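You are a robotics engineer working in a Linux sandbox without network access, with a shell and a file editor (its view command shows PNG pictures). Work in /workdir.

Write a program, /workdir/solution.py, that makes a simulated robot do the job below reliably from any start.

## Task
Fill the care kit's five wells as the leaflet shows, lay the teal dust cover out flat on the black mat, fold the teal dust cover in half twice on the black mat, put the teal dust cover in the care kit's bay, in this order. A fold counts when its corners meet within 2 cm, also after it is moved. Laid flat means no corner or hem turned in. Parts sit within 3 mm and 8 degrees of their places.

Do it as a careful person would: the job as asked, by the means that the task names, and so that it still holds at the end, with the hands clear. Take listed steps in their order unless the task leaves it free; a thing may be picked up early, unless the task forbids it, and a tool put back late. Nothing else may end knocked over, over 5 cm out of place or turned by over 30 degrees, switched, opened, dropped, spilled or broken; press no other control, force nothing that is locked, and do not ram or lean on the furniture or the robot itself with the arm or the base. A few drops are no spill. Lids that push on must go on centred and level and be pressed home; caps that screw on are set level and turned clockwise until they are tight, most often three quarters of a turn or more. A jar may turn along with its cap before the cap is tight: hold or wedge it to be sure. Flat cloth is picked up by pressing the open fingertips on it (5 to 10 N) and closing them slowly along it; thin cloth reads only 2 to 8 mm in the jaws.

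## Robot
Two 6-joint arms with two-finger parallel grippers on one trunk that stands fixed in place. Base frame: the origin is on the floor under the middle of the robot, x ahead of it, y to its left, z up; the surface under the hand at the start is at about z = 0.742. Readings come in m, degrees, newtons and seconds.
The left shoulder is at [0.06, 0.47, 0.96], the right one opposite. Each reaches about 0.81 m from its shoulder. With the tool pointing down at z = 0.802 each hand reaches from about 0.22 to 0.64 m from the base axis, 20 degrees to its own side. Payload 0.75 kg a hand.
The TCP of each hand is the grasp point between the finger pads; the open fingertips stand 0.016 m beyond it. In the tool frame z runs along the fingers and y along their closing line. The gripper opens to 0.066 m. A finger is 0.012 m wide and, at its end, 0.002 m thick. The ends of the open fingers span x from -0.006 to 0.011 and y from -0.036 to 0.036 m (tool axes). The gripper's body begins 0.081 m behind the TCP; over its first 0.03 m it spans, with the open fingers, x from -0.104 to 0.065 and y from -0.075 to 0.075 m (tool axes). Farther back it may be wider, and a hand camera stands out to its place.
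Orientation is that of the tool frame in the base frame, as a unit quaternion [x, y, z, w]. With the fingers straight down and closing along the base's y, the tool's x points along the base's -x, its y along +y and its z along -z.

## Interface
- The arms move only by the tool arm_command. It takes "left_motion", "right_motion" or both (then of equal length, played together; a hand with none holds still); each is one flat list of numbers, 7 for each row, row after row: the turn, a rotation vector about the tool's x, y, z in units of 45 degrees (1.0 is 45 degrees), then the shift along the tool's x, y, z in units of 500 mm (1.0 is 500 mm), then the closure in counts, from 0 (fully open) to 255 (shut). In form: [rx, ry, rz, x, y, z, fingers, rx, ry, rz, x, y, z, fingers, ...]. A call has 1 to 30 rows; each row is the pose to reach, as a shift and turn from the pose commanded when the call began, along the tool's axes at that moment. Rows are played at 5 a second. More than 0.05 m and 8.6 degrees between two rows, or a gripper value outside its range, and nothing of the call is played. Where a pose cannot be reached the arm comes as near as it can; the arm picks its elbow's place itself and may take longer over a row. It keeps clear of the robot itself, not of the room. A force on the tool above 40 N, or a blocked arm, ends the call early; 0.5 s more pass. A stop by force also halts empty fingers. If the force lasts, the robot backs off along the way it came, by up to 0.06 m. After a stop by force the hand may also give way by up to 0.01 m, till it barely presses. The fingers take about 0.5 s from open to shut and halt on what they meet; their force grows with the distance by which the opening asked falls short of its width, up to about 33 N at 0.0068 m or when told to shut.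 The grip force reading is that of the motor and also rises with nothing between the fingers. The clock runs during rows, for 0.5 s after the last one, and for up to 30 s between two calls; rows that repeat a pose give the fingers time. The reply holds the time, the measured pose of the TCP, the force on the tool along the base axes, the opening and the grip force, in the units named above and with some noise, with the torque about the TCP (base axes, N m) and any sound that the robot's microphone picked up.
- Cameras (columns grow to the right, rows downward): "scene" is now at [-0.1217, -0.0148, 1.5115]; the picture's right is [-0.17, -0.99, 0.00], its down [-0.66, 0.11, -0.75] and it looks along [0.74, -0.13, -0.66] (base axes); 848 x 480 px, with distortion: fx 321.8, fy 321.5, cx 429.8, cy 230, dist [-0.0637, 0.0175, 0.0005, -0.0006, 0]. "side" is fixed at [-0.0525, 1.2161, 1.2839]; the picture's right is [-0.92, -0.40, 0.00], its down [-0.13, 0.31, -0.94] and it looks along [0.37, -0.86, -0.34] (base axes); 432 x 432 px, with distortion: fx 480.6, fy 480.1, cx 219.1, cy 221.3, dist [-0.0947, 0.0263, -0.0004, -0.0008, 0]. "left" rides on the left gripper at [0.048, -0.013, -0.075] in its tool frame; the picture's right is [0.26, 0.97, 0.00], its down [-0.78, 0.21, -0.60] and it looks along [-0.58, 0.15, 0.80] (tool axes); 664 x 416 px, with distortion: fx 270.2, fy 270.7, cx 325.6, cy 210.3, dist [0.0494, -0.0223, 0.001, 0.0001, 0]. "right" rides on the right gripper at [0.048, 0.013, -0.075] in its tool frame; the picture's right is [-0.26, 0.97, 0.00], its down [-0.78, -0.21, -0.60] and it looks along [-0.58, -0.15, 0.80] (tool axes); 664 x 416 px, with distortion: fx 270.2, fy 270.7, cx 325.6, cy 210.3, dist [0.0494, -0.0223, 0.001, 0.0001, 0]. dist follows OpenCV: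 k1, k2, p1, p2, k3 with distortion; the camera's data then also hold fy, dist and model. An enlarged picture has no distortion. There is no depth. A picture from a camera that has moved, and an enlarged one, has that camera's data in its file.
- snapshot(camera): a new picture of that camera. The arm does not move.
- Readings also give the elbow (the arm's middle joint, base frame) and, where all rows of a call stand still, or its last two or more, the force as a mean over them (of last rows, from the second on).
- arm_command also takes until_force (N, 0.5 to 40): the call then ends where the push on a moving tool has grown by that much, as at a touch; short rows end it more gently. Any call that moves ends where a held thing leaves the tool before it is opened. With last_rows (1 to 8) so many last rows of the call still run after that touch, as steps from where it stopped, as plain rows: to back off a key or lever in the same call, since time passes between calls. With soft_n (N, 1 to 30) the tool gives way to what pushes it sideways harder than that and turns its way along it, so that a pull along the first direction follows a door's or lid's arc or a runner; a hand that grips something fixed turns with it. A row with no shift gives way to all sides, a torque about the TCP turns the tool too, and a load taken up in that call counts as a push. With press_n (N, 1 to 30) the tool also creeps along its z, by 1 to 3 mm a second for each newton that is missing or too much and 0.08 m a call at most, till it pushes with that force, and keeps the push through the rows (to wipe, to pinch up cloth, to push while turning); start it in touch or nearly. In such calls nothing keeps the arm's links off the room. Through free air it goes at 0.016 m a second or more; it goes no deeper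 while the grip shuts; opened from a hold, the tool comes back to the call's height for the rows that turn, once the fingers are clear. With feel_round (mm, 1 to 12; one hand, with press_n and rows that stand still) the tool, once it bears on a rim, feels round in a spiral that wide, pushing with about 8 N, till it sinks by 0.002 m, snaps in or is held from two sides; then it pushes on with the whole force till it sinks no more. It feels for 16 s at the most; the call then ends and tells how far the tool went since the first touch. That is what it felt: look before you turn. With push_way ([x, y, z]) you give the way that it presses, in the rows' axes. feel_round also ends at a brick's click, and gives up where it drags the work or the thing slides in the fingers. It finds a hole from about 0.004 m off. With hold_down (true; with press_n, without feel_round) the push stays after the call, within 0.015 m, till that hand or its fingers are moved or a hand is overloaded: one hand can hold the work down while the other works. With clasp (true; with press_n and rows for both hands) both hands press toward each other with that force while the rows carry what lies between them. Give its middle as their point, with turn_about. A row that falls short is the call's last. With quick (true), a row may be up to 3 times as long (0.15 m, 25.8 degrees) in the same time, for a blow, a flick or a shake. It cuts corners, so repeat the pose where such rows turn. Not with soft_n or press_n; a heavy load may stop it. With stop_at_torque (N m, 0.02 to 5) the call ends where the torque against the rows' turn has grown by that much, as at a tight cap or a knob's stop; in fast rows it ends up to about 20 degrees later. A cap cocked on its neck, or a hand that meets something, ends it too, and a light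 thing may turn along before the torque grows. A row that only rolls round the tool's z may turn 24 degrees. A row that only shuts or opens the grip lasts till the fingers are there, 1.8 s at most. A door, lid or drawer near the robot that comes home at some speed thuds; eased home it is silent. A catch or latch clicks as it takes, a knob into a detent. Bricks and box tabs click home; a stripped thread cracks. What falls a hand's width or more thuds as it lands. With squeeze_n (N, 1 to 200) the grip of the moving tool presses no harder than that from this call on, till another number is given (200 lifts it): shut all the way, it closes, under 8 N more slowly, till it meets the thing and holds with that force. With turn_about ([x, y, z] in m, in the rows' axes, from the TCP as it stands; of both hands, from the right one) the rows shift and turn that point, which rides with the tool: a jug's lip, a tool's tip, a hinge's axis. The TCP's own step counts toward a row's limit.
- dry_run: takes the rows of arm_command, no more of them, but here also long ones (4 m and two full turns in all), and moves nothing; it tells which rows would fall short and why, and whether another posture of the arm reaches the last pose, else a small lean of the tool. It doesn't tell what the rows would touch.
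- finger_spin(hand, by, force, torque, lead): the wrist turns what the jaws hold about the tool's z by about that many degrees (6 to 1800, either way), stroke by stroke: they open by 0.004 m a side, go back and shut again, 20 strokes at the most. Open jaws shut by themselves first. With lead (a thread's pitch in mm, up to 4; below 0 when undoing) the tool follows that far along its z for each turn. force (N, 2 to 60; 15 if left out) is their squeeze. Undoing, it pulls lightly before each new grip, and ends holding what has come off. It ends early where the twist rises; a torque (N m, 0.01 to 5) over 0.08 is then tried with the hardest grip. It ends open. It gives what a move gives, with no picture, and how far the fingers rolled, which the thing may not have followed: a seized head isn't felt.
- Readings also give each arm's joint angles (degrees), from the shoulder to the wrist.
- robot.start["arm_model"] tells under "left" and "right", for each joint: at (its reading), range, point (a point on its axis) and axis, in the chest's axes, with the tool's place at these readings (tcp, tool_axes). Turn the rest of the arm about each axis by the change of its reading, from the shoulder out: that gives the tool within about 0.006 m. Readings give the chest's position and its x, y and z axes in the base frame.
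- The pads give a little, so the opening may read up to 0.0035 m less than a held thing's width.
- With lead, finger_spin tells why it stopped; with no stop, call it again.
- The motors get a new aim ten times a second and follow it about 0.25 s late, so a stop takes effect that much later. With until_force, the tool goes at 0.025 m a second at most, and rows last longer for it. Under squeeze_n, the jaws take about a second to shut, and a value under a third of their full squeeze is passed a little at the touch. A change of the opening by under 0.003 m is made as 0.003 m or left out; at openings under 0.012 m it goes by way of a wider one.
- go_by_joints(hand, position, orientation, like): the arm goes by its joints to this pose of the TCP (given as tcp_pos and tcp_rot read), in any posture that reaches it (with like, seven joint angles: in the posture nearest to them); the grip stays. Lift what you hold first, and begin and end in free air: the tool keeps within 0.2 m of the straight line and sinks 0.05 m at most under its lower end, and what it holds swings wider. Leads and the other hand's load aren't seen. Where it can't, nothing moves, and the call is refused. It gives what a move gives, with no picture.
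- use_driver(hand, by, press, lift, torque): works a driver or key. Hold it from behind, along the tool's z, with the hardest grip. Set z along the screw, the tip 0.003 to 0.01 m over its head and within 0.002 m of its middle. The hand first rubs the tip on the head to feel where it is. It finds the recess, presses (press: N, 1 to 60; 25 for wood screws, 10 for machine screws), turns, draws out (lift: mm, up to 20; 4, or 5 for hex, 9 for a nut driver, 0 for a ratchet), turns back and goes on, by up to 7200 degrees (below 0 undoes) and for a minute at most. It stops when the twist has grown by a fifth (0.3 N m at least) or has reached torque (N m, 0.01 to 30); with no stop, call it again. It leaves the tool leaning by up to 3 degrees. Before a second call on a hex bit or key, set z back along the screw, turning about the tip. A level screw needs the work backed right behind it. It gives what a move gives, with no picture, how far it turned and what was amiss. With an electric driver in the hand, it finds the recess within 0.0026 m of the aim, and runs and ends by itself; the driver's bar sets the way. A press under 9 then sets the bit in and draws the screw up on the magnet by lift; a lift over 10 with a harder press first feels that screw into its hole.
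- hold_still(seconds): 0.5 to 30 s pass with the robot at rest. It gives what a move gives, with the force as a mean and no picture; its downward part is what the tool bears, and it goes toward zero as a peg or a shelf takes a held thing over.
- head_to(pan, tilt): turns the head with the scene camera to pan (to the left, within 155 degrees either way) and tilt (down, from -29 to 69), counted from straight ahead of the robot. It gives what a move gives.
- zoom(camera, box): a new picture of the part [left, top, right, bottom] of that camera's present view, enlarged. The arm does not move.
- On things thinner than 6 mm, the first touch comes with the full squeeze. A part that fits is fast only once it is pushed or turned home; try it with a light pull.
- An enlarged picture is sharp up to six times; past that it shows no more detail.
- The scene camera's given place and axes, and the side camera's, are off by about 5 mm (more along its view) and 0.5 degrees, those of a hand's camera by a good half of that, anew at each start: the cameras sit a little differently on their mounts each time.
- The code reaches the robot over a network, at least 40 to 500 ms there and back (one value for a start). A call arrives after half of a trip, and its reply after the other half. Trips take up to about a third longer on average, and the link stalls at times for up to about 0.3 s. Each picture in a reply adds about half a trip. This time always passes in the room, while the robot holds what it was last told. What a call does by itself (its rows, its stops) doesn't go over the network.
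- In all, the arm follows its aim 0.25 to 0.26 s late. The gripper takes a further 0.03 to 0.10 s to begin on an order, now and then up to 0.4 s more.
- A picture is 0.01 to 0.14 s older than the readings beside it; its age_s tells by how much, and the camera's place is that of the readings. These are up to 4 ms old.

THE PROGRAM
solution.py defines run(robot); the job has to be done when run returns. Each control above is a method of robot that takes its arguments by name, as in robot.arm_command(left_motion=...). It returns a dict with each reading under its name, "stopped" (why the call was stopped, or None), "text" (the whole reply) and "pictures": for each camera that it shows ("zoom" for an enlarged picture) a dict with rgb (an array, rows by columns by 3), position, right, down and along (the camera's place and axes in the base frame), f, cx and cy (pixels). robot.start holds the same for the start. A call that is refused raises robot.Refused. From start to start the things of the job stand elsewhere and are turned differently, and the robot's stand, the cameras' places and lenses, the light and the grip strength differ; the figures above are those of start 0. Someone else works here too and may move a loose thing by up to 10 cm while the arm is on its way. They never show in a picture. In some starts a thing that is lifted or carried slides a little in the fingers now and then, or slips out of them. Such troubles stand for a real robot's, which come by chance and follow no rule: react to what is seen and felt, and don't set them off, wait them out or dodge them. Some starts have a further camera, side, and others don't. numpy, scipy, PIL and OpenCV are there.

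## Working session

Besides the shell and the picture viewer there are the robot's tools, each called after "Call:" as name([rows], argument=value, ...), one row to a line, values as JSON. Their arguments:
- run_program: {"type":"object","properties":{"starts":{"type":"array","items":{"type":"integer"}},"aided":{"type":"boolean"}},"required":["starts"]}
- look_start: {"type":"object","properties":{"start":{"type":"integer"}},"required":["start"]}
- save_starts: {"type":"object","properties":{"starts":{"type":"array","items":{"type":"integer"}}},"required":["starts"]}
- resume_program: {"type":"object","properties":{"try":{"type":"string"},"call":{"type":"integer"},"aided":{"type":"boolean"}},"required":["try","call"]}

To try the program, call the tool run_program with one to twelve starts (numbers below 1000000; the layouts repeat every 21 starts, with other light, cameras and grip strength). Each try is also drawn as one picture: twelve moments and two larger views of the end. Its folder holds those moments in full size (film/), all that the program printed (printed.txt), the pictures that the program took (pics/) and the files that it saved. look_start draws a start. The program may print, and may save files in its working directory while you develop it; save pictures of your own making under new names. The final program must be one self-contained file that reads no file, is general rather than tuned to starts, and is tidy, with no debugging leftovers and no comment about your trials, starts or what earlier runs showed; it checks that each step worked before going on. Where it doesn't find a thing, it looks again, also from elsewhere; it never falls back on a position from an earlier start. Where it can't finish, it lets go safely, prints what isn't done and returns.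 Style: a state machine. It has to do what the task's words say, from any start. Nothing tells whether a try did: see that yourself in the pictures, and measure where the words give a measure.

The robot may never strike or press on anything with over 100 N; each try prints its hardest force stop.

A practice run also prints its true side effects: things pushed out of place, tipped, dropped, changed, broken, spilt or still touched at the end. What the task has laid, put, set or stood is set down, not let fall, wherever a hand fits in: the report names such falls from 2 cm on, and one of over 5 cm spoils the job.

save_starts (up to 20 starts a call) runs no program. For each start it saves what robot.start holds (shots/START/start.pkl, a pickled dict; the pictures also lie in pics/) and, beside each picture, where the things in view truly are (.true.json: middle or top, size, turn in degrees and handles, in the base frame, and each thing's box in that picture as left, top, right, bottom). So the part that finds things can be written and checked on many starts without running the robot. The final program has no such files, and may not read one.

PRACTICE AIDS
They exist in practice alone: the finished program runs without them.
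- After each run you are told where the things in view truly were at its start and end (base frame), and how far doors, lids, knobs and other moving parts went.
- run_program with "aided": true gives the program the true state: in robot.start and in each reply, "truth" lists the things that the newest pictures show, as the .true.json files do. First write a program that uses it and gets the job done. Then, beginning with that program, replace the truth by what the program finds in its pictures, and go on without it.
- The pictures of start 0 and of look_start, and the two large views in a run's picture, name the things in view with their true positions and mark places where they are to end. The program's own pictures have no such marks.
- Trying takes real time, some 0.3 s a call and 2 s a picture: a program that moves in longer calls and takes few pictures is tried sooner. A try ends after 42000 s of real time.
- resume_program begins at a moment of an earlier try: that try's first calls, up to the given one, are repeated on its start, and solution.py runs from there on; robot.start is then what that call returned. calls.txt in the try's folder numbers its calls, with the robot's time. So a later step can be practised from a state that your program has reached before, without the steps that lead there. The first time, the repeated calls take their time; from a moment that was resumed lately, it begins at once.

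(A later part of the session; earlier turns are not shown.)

```bash
cd /workdir/dev; cat exp18.py exp9.py exp15.py devkit.py
```

```text
def middle_of(cloth):
    mid,u,L,B=strip_axes(cloth); n=normal_of(u); n=n*np.sign(n[0]); u=normal_of(n)
    ends=[edge_of(cloth,mid+sg*u*(L/2-.01)+n*(B/2-.025),sg*u) for sg in (-1,1)]; m=mid+u*(((ends[0]+ends[1])/2-mid)@u)
    O=[edge_of(cloth,m+u*d+n*B/2,n) for d in (-.03,.03)]; M=edge_of(cloth,m-n*B/2,-n)
    print('strip',mid,u,L,B,'O',O,'M',M)
    return O,M,n
def wide(job,tag):
    c=job.mat.centre; cam=keep(job,job.rig.enlarge(at([c+[-.2,-.24],c+[-.2,.24],c+[.14,.24],c+[.14,-.24]],MAT_Z)),tag); gaps(job,tag); return cam
def tent(job):
    rig=job.rig; cloth=job.see_cloth('strip'); c=job.mat.centre; O,M,n=middle_of(cloth)
    near,far=('right','left') if c[1]>0 else ('left','right')
    PICS.update(down=True)
    for inset in (.012,.016,.02):
        plan=first(pinch_options(rig[far],(O[0]+O[1])/2-n*inset,heading(O[1]-O[0]),.06,(2,2),0,job.blocks))
        if pinch(rig,{far:plan},job.blocks): break
    else: return False
    print('held',rig[far].opening); wide(job,'lift')
    job.t=near,far,plan,M,n; return True
def arch(job):
    rig=job.rig; near,far,plan,M,n=job.t; c=job.mat.centre; cloth=find_cloth(wide(job,'tent')); u=normal_of(n)
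    P=cloth.points; K=[P[np.argmax(P@(sg*u-n))] for sg in (-1,1)]; u=unit(K[1]-K[0]); E=edge_of(cloth,(K[0]+K[1])/2,-n); print('hem',K,length(K[1]-K[0]),E,M)
    p=first(p for p in pinch_options(rig[near],E+n*.008,heading(u),.06,(1,1),0,job.blocks) if p.tilt>25 and way(p.azimuth)@n>0 and (print(p.tilt,between_hands(p.pose(.035),rig[far].pose,.06)) or between_hands(p.pose(.035),rig[far].pose,.06)>.008))
    PICS.update(hover=True,down=True,shut=True)
    h=p.pose(.035); travel(rig,{near:leaned(rig[near],h[0]+h[1]@TIP-at(n*.05,0),h[1])},job.blocks,p.opening,.82); rig.move({near:[h]},.08)
    if not pinch_here(rig,{near:p}): return False
    print('held',rig[near].opening); wide(job,'both')
    plan=copy.copy(plan); mid=(p.point+rig[far].tip[:2])/2; plan.point=p.point+unit(plan.point-p.point)*.136; plans={near:p,far:plan}
    turn=90-heading(plans['left'].point-plans['right'].point); top=.19; y=np.clip(0,c[1]-.15,c[1]+.15); end=np.array([c[0]+.045,y]); e=way(0)
    carry(rig,held_path(rig,plans,[(mid,.1,0),(mid,top+.045,0)]),.08); shot(job,'hung2',[[.3,-.2,1.0],[.6,.2,1.0],[.6,-.2,1.0],[.3,0,.74]])
    carry(rig,held_path(rig,plans,[((mid+end-e*top)/2,top+.055,turn/2),(end-e*(top+.012),top+.05,turn)]),.08)
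    rig.wait(.7); shot(job,'hung3',[[.3,-.2,1.0],[.5,.2,1.0],[.5,-.2,1.0],[.3,0,.74]])
    carry(rig,held_path(rig,plans,[(end-e*b,z,turn) for b,z in ((top+.007,top+.01),(.026,.04),(.007,.017),(0,.011))]),.08)
    gaps(job,'laid'); let_go(rig,{h:e for h in HANDS},.05)
    job.park(); job.see_cloth('fold2'); peek(job,'fold2c'); return True
def run(robot):
    global JOB
    spy,job,rig=quick_setup(robot); JOB=job; PICS.clear(); PICS['lift']=True; job.blocks=dev_blocks(job); job.bay=job.mat.centre+[.035,-.395]; rig.look('scene'); st=job.kw['state']
    try:
        for a,f,b in (('fold_once',crease1,'fold_twice'),('fold_twice',tent,'arch'),('arch',arch,'stow')):
            if st==a and f(job): st=b; ckpt(job,state=st); print('== CKPT',st,spy.n)
    except Exception:
        import traceback; print(traceback.format_exc())
def first(g): return next(iter(g),None)
def shot(job,tag,pts): keep(job,job.rig.enlarge(np.array(pts)),tag); print(tag,corners_txt(job.rig.robot))
def pair_of(rig,options):
    options={n:list(o) for n,o in options.items()}
    for a,b in sorted(itertools.product(options['left'],options['right']),key=lambda p:p[0].cost+p[1].cost):
        if between_hands(a.pose(),b.pose(),a.opening)>.02: return dict(left=a,right=b)
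def edge_of(cloth,point,out):
    st=np.arange(-.05,.05,.0005); return point+out*st[cloth.inside(point+st[:,None]*out)>0].max()
def held_path(rig,plans,steps,spread=0.0):
    # steps: (middle xy, rise, turn)
    mid=np.mean([p.pose(0,0)[0]+p.pose(0,0)[1]@TIP for p in plans.values()],0)
    paths={}
    for n,p in plans.items():
        pos,axes=p.pose(0,0); off=pos+axes@TIP-mid; off[:2]+=unit(off[:2])*spread/2
        paths[n]=[leaned(rig[n],at(xy,mid[2]+rise)+rot(UP*math.radians(t))@off,rot(UP*math.radians(t))@axes,.585) for xy,rise,t in steps]
    return paths
def moved(plan,finger,turn,base):
    p=copy.copy(plan); p.azimuth+=turn; p.base=base; p.point=finger-p.still*way(p.azimuth+90)*p.opening/2; return p
def finger_of(p): return p.point+p.still*way(p.azimuth+90)*p.opening/2
def unpinch(rig,plans,rise,sweep=0):
    P={n:[leaned(rig[n],p.pose(rise+.003*s,.066*s)[0]+p.pose(0,.066*s)[1]@TIP,p.pose(0,.066*s)[1],.587) for s in (.25,.5,.75,1)] for n,p in plans.items()}
    rig.move(P,speed=.018,opening=.066); hook('open',rig,plans)
    if sweep:
        rig.move({n:[(P[n][-1][0]+at(-p.still*way(p.azimuth+90)*d,z),P[n][-1][1]) for d,z in ((.002,.002),(.055,.002))] for n,p in plans.items()},speed=.04)
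    rig.move({n:[leaned(rig[n],rig[n].tip+.06*UP,rig[n].pose[1],.587)] for n in plans},speed=.08)
def crease1(job):
    rig=job.rig; cloth=job.see_cloth('flat'); nl,fl,fr,nr=cloth.corners(); box=cloth.box(); c=job.mat.centre
    across=unit(box[1]-box[0]); along=unit(box[0]-box[3]); opts={}
    for name,near,far in (('left',nl,fl),('right',nr,fr)):
        out=SIDE[name]*along; edge=edge_of(cloth,(near+far)/2-.005*across,out)
        opts[name]=pinch_options(rig[name],edge-out*.014,heading(across),.06,(1,1),0,job.blocks)
    plans=pair_of(rig,opts)
    held=pinch(rig,plans,job.blocks); print('held',held)
    if len(held)<2: return False
    s=-np.sign(c[1]); phi=s*24; n=way(phi); turn=phi-heading(across)
    end=c+[-.028,np.clip(-.14*s-c[1],-.01,.01)]+.072*n; mid=(plans['left'].point+plans['right'].point)/2; top=.128
    carry(rig,held_path(rig,plans,[(mid,.1,0),(end-n*(top+.012),top+.045,turn)],.003),.1)
    rig.wait(.7); shot(job,'hung',[[.3,c[1]-.26,.95],[.5,c[1]+.26,.95],[.5,c[1]-.26,.95],[.3,c[1],.74]])
    carry(rig,held_path(rig,plans,[(end-n*b,z,turn) for b,z in ((top+.007,top+.01),(.026,.035),(.007,.013),(0,.007))],.003),.08)
    print('laid',corners_txt(rig.robot))
    let_go(rig,{h:n for h in HANDS},.05)
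    job.park(); job.see_cloth('fold1'); return True
def strip_axes(cloth):
    (cx,cy),(w,h),a=cv2.minAreaRect(cloth.points.astype(np.float32)); u=way(a if w>h else a+90)
    return np.array([cx,cy]),u,max(w,h),min(w,h)
def press_corner(job,name,corner,inward):
    rig=job.rig; az=rig[name].bearing(corner)
    P=lambda d,z:leaned(rig[name],at(corner+inward*d,MAT_Z+z),attitude(az))
    travel(rig,{name:P(.012,.04)},job.blocks,0.008)
    print('before',corners_txt(rig.robot))
    touch_down(rig,{name:P(.008,.003)},4.0); rig.wait(1.0); print('pressed',corners_txt(rig.robot)); keep(job,rig.look(name),'pressed')
    rig.move({name:[P(.008,.04)]},speed=.06); rig.wait(.5); print('after',corners_txt(rig.robot)); keep(job,rig.look(name),'unpressed')
    job.park()
def plait(job,W=.052):
    rig=job.rig; cloth=job.see_cloth('strip'); c=job.mat.centre; s=-np.sign(c[1])
    mid,u,L,B=strip_axes(cloth); u=u*np.sign(u[1]*-s); n=normal_of(u)*s  # u: from the held end into the strip, n: toward the crease
    near,far=('right','left') if s>0 else ('left','right'); opts={}; print('strip',mid,u,L,B)
    for name,sg,inset in ((near,-1,.024),(far,1,.022)):
        side=edge_of(cloth,mid-u*(L/2-.06)+sg*n*B/2,sg*n); end=edge_of(cloth,side-sg*n*inset-u*.06,-u)
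        opts[name]=[p for p in pinch_options(rig[name],end+u*(W/2-.007),heading(u),W,(0,2),1,job.blocks) if SIDE[name]*wrap(p.azimuth-heading(u))<0]
    plans=pair_of(rig,opts)
    held=pinch(rig,plans,job.blocks); print('held',held,corners_txt(rig.robot))
    if len(held)<2: return False
    F=np.mean([finger_of(p) for p in plans.values()],0); turn=-heading(u); y=np.clip(-.03,c[1]-.15,c[1]+.15); x=c[0]-.275
    carry(rig,held_path(rig,plans,[(F+.06*u,.14,0),((F+.12*u+[x+.1,y])/2,.3,turn/2),([x+.1,y],.42,turn),([x,y],.42,turn)]),.14)
    rig.wait(.6)
    carry(rig,held_path(rig,plans,[([x+a,y],z,turn) for a,z in ((0,.31),(.06,.26),(.2,.24))]),.12)
    shot(job,'hung2',[[.2,-.2,1.05],[.2,.2,1.05],[.2,0,.68],[.5,0,1.05]])
    carry(rig,held_path(rig,plans,[([x+a,y],z,turn) for a,z in ((.325,.235),(.35,.19),(.355,.15))]),.1)
    job.plans,job.u,job.near,job.far,job.s,job.W=plans,u,near,far,s,W
    return True
def unpinch2(rig,plans,rise,sweep,lift=.014):
    def pose(p,s,ahead=0,up=0):
        out=-p.still*way(p.azimuth+90); pos,axes=p.pose(rise,0); inner=pos+axes@TIP
        axes=attitude(p.azimuth,p.tilt,-p.still*math.degrees(lift/.066)*s+p.still*6.8*(1-s))
        return tip_pose(inner-p.still*axes[:,1]*.033*s+at(out*ahead,up),axes)
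    rig.move({n:[pose(p,s) for s in (.25,.5,.75,1)] for n,p in plans.items()},speed=.02,opening=.066); hook('open',rig,plans)
    if sweep:
        rig.move({n:[pose(p,1,a,z) for a,z in ((.002,.003),(.05,.003))] for n,p in plans.items()},speed=.04); print('swept',corners_txt(rig.robot))
    rig.move({n:[leaned(rig[n],rig[n].tip+.06*UP,rig[n].pose[1],.587)] for n in plans},speed=.08)
def fold_back(job,rise,sweep):
    rig=job.rig; plans,u,near,far,s,W=job.plans,job.u,job.near,job.far,job.s,job.W
    cloth=job.see_cloth('half')
    P=cloth.points; sg=-s  # side of the hems
    tipH=P[np.argmax(P@unit([-1,sg]))]; tipC=P[np.argmax(P@unit([-1,-sg]))]; print('free end',tipH,tipC)
    d=unit((rig['left'].tip+rig['right'].tip)[:2]/2-(tipH+tipC)/2); e=normal_of(d)*s; turn=heading(d)-heading(u)
    apart=length(finger_of(plans[near])-finger_of(plans[far]))
    goal={near:tipH+e*.024+d*(W-.007),far:tipH+e*(.024+apart)+d*(W-.007)}; G=(goal[near]+goal[far])/2
    carry(rig,held_path(rig,plans,[(G+d*a,z,turn) for a,z in ((.115,.135),(.045,.065),(.014,.03),(.003,.016+rise))]),.08)
    ends={h:moved(plans[h],goal[h],turn,MAT_Z+.004) for h in HANDS}
    rig.move({h:[p.pose(rise,0)] for h,p in ends.items()},speed=.03)
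    for h in HANDS: status(rig,h,ends[h].pose(rise,0),'  placed')
    print('placed',corners_txt(rig.robot))
    for h in HANDS: keep(job,rig.look(h),'placed'+h[0])
    unpinch2(rig,ends,rise,sweep)
    job.park(); job.see_cloth('fold2'); return True
def spread_out(rig,plans,force):
    # the pinch played backward
    postures={n:[q] for n,q in touch_down(rig,{n:p.pose(0,0) for n,p in plans.items()},force).items()}
    print('  down',corners_txt(rig.robot))
    for n,p in plans.items(): status(rig,n,p.pose(0,0),'  pressed'); keep(JOB,rig.look(n),'placed'+n[0])
    for share in np.linspace(0,1,13)[1:]:
        for n,p in plans.items():
            q=rig[n].solve(*p.pose(0,share*p.opening),postures[n][-1]); postures[n].append(postures[n][-1] if q is None else q)
    rig.send(pressed(rig,postures,{n:p.opening for n,p in plans.items()},(force,force)))
    for n,p in plans.items(): status(rig,n,p.pose(),'  opened')
    hook('open',rig,plans)
    rig.move({n:[leaned(rig[n],rig[n].tip+.06*UP,rig[n].pose[1],.587)] for n in plans},speed=.08)
def stow(job,W=.06):
    rig=job.rig; cloth=job.see_cloth('packet'); mid,u,L,B=strip_axes(cloth); u=u*np.sign(u[0]); print('packet',mid,u,L,B); n=normal_of(u)
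    p=mid+u*(L/2-.04); p=(edge_of(cloth,p+n*B/2,n)+edge_of(cloth,p-n*B/2,-n))/2; end=edge_of(cloth,p+u*.03,u)
    plan=first(pinch_options(rig['right'],end-u*(W/2-.008),heading(u),W,(4,0),-1,job.blocks)); plans={'right':plan}
    if not pinch(rig,plans,job.blocks): return False
    print('lifted',corners_txt(rig.robot))
    F=finger_of(plan); turn=-heading(u); x,y=job.bay; hang=.22-W+.008
    carry(rig,held_path(rig,plans,[(F-u*.04,.09,0),(F-u*.08,hang+.05,0),(F-u*.05,hang+.1,0),([x-.08,y+.12],hang+.1,turn),([x-.11,y],hang+.08,turn),([x-.125,y],hang+.03,turn)]),.12)
    rig.wait(1.0); shot(job,'hung3',[[.3,y-.2,1.0],[.3,y+.2,1.0],[.3,y,.72],[.66,y,.8]])
    carry(rig,held_path(rig,plans,[([x+a,y],z,turn) for a,z in ((-.125,hang+.012),(-.095,hang-.012),(-.025,hang-.05),(.04,.07),(.07,.03),(.073,.008))]),.07)
    ends={'right':moved(plan,np.array([x+.073,y]),turn,MAT_Z+.002)}; print('placed',corners_txt(rig.robot))
    spread_out(rig,ends,3.0)
    job.park(); hook('bay',job); return True
def run(robot):
    spy,job,rig=quick_setup(robot); t0=spy.t
    drive(job,'next_item',t0+380,('inspect',))
    if len(job.packed)==5: drive(job,'inspect',spy.t+230,('fold_once',))

# ================= DEV
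import pickle, time, os, json, io, glob
np.set_printoptions(precision=4,suppress=True,linewidth=200)
class Spy:
    def __init__(s,robot): s._r=robot; s.start=robot.start; s.Refused=robot.Refused; s.n=0; s.truth=robot.start.get('truth'); s.t=robot.start.get('t',0); s.last=robot.start
    def __getattr__(s,k):
        f=getattr(s._r,k)
        def g(**kw):
            s.n+=1; r=f(**kw)
            if r.get('truth'): s.truth=r['truth']
            if 't' in r: s.t=r['t']; s.last=r
            if r.get('stopped'): print('   [stopped]',s.n,r['stopped'])
            for key in r:
                if 'short' in key or 'sound' in key or 'hear' in key: print('   [reply]',s.n,key,r[key])
            return r
        return g
    def thing(s,n):
        for t in s.truth or []:
            if n in t['name']: return t
LOG=[]
def keep(job,cam,tag,**kw):
    d=dict(cam.__dict__); d.update(tag=tag,n=job.rig.robot.n,truth=job.rig.robot.truth,poses={h:(*job.rig[h].pose,job.rig[h].opening) for h in HANDS},**kw)
    with open('log.pkl','ab') as f: pickle.dump(d,f)
    return cam
def start_key(robot):
    s=robot.start['pictures']['scene']; return '%.1f_%.1f_%.1f'%(s['f'],s['cx'],s['cy'])
def ckpt(job,**kw):
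    rig=job.rig; spy=rig.robot; rig.robot=None; head=rig.head
    if head is not None: rig.head=copy.copy(head); rig.head.rgb=None
    with open('ckpt_%d.pkl'%spy.n,'wb') as f: pickle.dump(dict(key=np.r_[spy.t,spy.last['left_tcp_pos'],spy.last['right_tcp_pos']],n=spy.n,blob=dumps(job),kw=kw),f)
    rig.robot=spy; rig.head=head
class _P(pickle.Pickler):
    def persistent_id(s,o):
        if isinstance(o,type) and globals().get(o.__name__) is o and o.__module__==Job.__module__: return o.__name__
class _U(pickle.Unpickler):
    def persistent_load(s,n): return globals()[n]
def dumps(o):
    b=io.BytesIO(); _P(b,protocol=2).dump(o); return b.getvalue()
def loads(b): return _U(io.BytesIO(b)).load()
def resumed(robot):
    st=robot.start; key=np.r_[st['t'],st['left_tcp_pos'],st['right_tcp_pos']]; best=None
    for fn in glob.glob('/workdir/runs/*/ckpt_*.pkl'):
        d=pickle.load(open(fn,'rb')); e=abs(d['key']-key)@np.r_[.01,np.ones(6)]
        if best is None or e<best[0]: best=e,fn,d
    print('resumed from',best[:2]); job=loads(best[2]['blob']); spy=Spy(robot); spy.n=best[2]['n']; job.rig.robot=spy; job.rig.note(dict(st,stopped=None)); job.kw=best[2]['kw']
    return spy,job,job.rig
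def use_cal(job,fn):
    d=pickle.load(open(fn,'rb')); rig=job.rig
    for h in HANDS: rig[h].fit=d[h]
    job.mat=Mat(*d['mat']); rig.head_turn,rig.head_shift=d['head']; rig.look('scene')
def quick_setup(robot):
    if robot.start['t']>0: return resumed(robot)
    spy=Spy(robot); job=Job(spy); rig=job.rig; fn='/workdir/dev/cache/cal_%s.pkl'%start_key(robot)
    job.survey()
    if os.path.exists(fn): use_cal(job,fn)
    else:
        job.calibrate(); d={h:rig[h].fit for h in HANDS}; d['mat']=(job.mat.centre,job.mat.turn); d['head']=(rig.head_turn,rig.head_shift)
        pickle.dump(d,open('cal_%s.pkl'%start_key(robot),'wb'))
    return spy,job,rig
def dev_blocks(job):
    c=job.mat.centre
    return [Block(c+[0,-.395],.774,half=(.188,.12)),Block(c+[-.148,-.39],.842,.02,half=(0,.07)),Block(c+[.33,0.03],.85,half=(.1,.25)),Block(c+[.37,0.03],1.01,half=(.08,.25))]
def own(spy): return np.array(spy.thing('cover')['own_corners'])
def status(rig,h,goal=None,tag=''):
    a=rig[h]; p,R=a.pose
    print('%s n%d t%.1f %s tip'%(tag,rig.robot.n,rig.robot.t,h[0]),a.tip,'' if goal is None else 'err %s %s dq %s'%(((p-goal[0])*1e3).round(1),np.degrees(rotvec(R@goal[1].T)).round(1),np.degrees(a.q-a.solve(*goal,a.q)).round(2)),'F',a.force,'w',a.opening,lean(rig,h))

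import builtins
def print(*a,**k):
    with open('out.txt','a') as f: builtins.print(*a,**k,file=f)
def cover(spy):
    t=spy.thing('cover')
    return None if t is None else 'open %.2f top %.3f corners %s'%(t['lies_open'],t['top_z'],t['own_corners'])
_send=Rig.send
def _logged_send(self,tracks,**o):
    ok=_send(self,tracks,**o)
    with open('joints.pkl','ab') as f:
        pickle.dump(dict(n=self.robot.n,ok=ok,moved=list(tracks),**{h:(self[h].aim.copy(),self[h].q.copy(),self[h].force,np.array(self.robot.last[h+'_torque']),self[h].adrift,self[h].jacobian(*[self[h].chain(self[h].q)[i] for i in (0,2,3)]),self[h].load(*[self[h].chain(self[h].q)[i] for i in (0,2,3)])) for h in HANDS}),f)
    return ok
Rig.send=_logged_send
def variant(tag):
    for k in range(100):
        try: os.mkdir('/workdir/dev/cache/var_%s_%d'%(tag,k)); return k
        except FileExistsError: pass
def lean(rig,h): R=rig[h].pose[1]; return 'bank %.2f tilt %.2f'%(np.degrees(np.arcsin(R[2,1])),np.degrees(np.arcsin(R[2,0])))
def corners_txt(spy):
    t=spy.thing('cover')
    if t is None: return None
    C=np.array(t['own_corners']); return 'open %.2f top %.3f %s sides %s diag %s'%(t['lies_open'],t['top_z'],C.tolist(),length(C-np.roll(C,-1,0)).round(3),length(C[:2]-C[2:]).round(3))
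PICS={'hover':False,'down':True,'lift':True}
def item_truth(spy,k):
    t=spy.thing(('tub','bottle','tap tube','gun','vial')[k] if k else 'grease tub'); return t and (t['centre'],t['tilt'])
def in_hand(job):
    t=item_truth(job.rig.robot,job.number); l=job.load
    return t and 'true-believed %s tilt %s believed %.1f'%(((np.array(t[0])-middle_of(l.item,l.place))*1e3).round(0),t[1],np.degrees(np.arccos(min(1,l.place.axis[2]))))
def hook(kind,*a):
    if kind=='kit': job,cam,sh=a; keep(job,cam,'kit'); print('  kit',job.kit.centre,round(job.kit.turn,2),sh.round(2),'true bay',(job.rig.robot.thing('bay') or {}).get('top'))
    elif kind=='left': keep(a[0],a[1],'left')
    elif kind=='seated' and (length(a[2])>.004 or a[3]<.38): job,k,d,sh=a; print('  seated?',k,(d*1e3).round(1),round(sh,2),item_truth(job.rig.robot,k))
    elif kind=='found':
        job,k,f=a
        if job.places[k].axis[2]<.99 or max(x[0] for x in f)<1.5: print('  found',k,[round(x[0],2) for x in f],job.places[k],item_truth(job.rig.robot,k))
    elif kind=='plan': v=a[0].move; print('  PLAN',a[0].number,v.name,'packs' if v.packs else v.goal,'lean %.0f az %.0f > %.0f'%(np.degrees(np.arccos(min(1,-v.take[2,2]))),azimuth_of(v.take),azimuth_of(v.put)))
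    elif kind=='grasp': job,cam,p,q,sh=a; keep(job,cam,'grasp%d%s'%(job.number,job.move.name[0])); print('  hover shift',((q.foot-p.foot)*1e3).round(1),'share %.2f'%sh,q.axis,item_truth(job.rig.robot,job.number))
    elif kind=='at': job,pose=a; print('  at err',((job.load.arm.pose[0]-pose[0])*1e3).round(1),'hold',job.load.foot,job.load.axis)
    elif kind=='over': job,cam=a; keep(job,cam,'over%d%s'%(job.number,job.move.name[0]),load=tuple(job.load.place)); print('  over w %.4f'%job.load.arm.opening,in_hand(job))
    elif kind=='review': l,m,f,sw=a; print('  review match %.2f slide %.1f swing %d'%(m,(f-l.foot)@l.axis*1e3,sw))
    elif kind in('held','home'):
        job=a[0]; cam=a[1]; keep(job,cam,'%s%d%s'%(kind,job.number,job.move.name[0]),load=tuple(job.load.place)); print('  ',kind,in_hand(job))
    elif kind=='astray': rig,h,q=a; print('  ASTRAY',h,np.degrees(rig[h].q-q).round(1))
    elif kind=='wells': job,k,sh=a; print('  wells',((k.seat(job.number).foot-job.kit.seat(job.number).foot)*1e3).round(1),round(k.turn-job.kit.turn,2),sh.round(2))
    elif kind=='lowered': job,p=a; l=job.load; print('  lowered %.3f err'%p.foot[2],((l.place.foot-p.foot)*1e3).round(1),'tilt',np.degrees(l.place.axis[:2]).round(1),'F',l.arm.force,'w',l.arm.opening)
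    elif kind=='felt': print('  FELT',in_hand(a[0]))
    elif kind in('hover','down','shut','lift'):
        rig,P=a
        for h,p in P.items():
            if kind=='hover': print('  PINCH',h,'cost %.2f'%p.cost,p.point,'w %.3f az %.0f tilt %.0f'%(p.opening,p.azimuth,p.tilt),p.layers,p.still)
            else: status(rig,h,None,'  '+kind+' off %s'%((rig[h].pose[0]-p.pose(.035*(kind=='lift'),None if kind=='down' else 0)[0])*1e3).round(1))
            if PICS.get(kind): keep(JOB,rig.look(h),kind+h[0])
    elif kind=='open':
        rig,P=a; print('  opened',corners_txt(rig.robot))
        for h in P: keep(JOB,rig.look(h),kind+h[0])
    elif kind=='see':
        job,cam,tag=a; keep(job,cam,tag); print('SEE',tag,job.rig.robot.n,corners_txt(job.rig.robot),'area',job.cloth and round(job.cloth.area,4))
    elif kind=='hung':
        job=a[0]; y=job.mat.centre[1]; keep(job,job.rig.enlarge(np.array([[.27,y-.28,1.09],[.27,y+.28,1.09],[.27,y,.74]])),'hung'); print('HUNG',corners_txt(job.rig.robot),[job.rig[h].opening for h in HANDS])
    elif kind=='folded':
        job,goals=a
        for h in goals: status(job.rig,h,None,'  folded goal %s'%goals[h]); keep(job,job.rig.look(h),'folded'+h[0])
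        print('  ',corners_txt(job.rig.robot))
    elif kind=='bay':
        job=a[0]; x,y=job.bay; keep(job,job.rig.enlarge(at([[x-.25,y-.16],[x-.25,y+.16],[x+.2,y-.16],[x+.2,y+.16]],MAT_Z)),'bay'); print('BAY',corners_txt(job.rig.robot))
ITEM_STATES=('next_item','search','plan_item','grasp','deliver','set_down','insert','recover_item')
def drive(job,state,limit,until=()):
    global JOB; JOB=job; spy=job.rig.robot; import traceback; fails=0
    while state and spy.t<limit and state not in until:
        print('== STATE',state,spy.n,'t %.0f'%spy.t); ckpt(job,state=state)
        try: state=getattr(job,state)()
        except Trouble as e:
            print('SLIP' if isinstance(e,Slip) else 'TROUBLE',e); fails+=1
            state=None if state.startswith('recover') or fails>9 else 'recover_item' if state in ITEM_STATES else 'recover'
        except Exception: print(traceback.format_exc()); break
    print('== END',state,spy.n,spy.t); ckpt(job,state=state)
```

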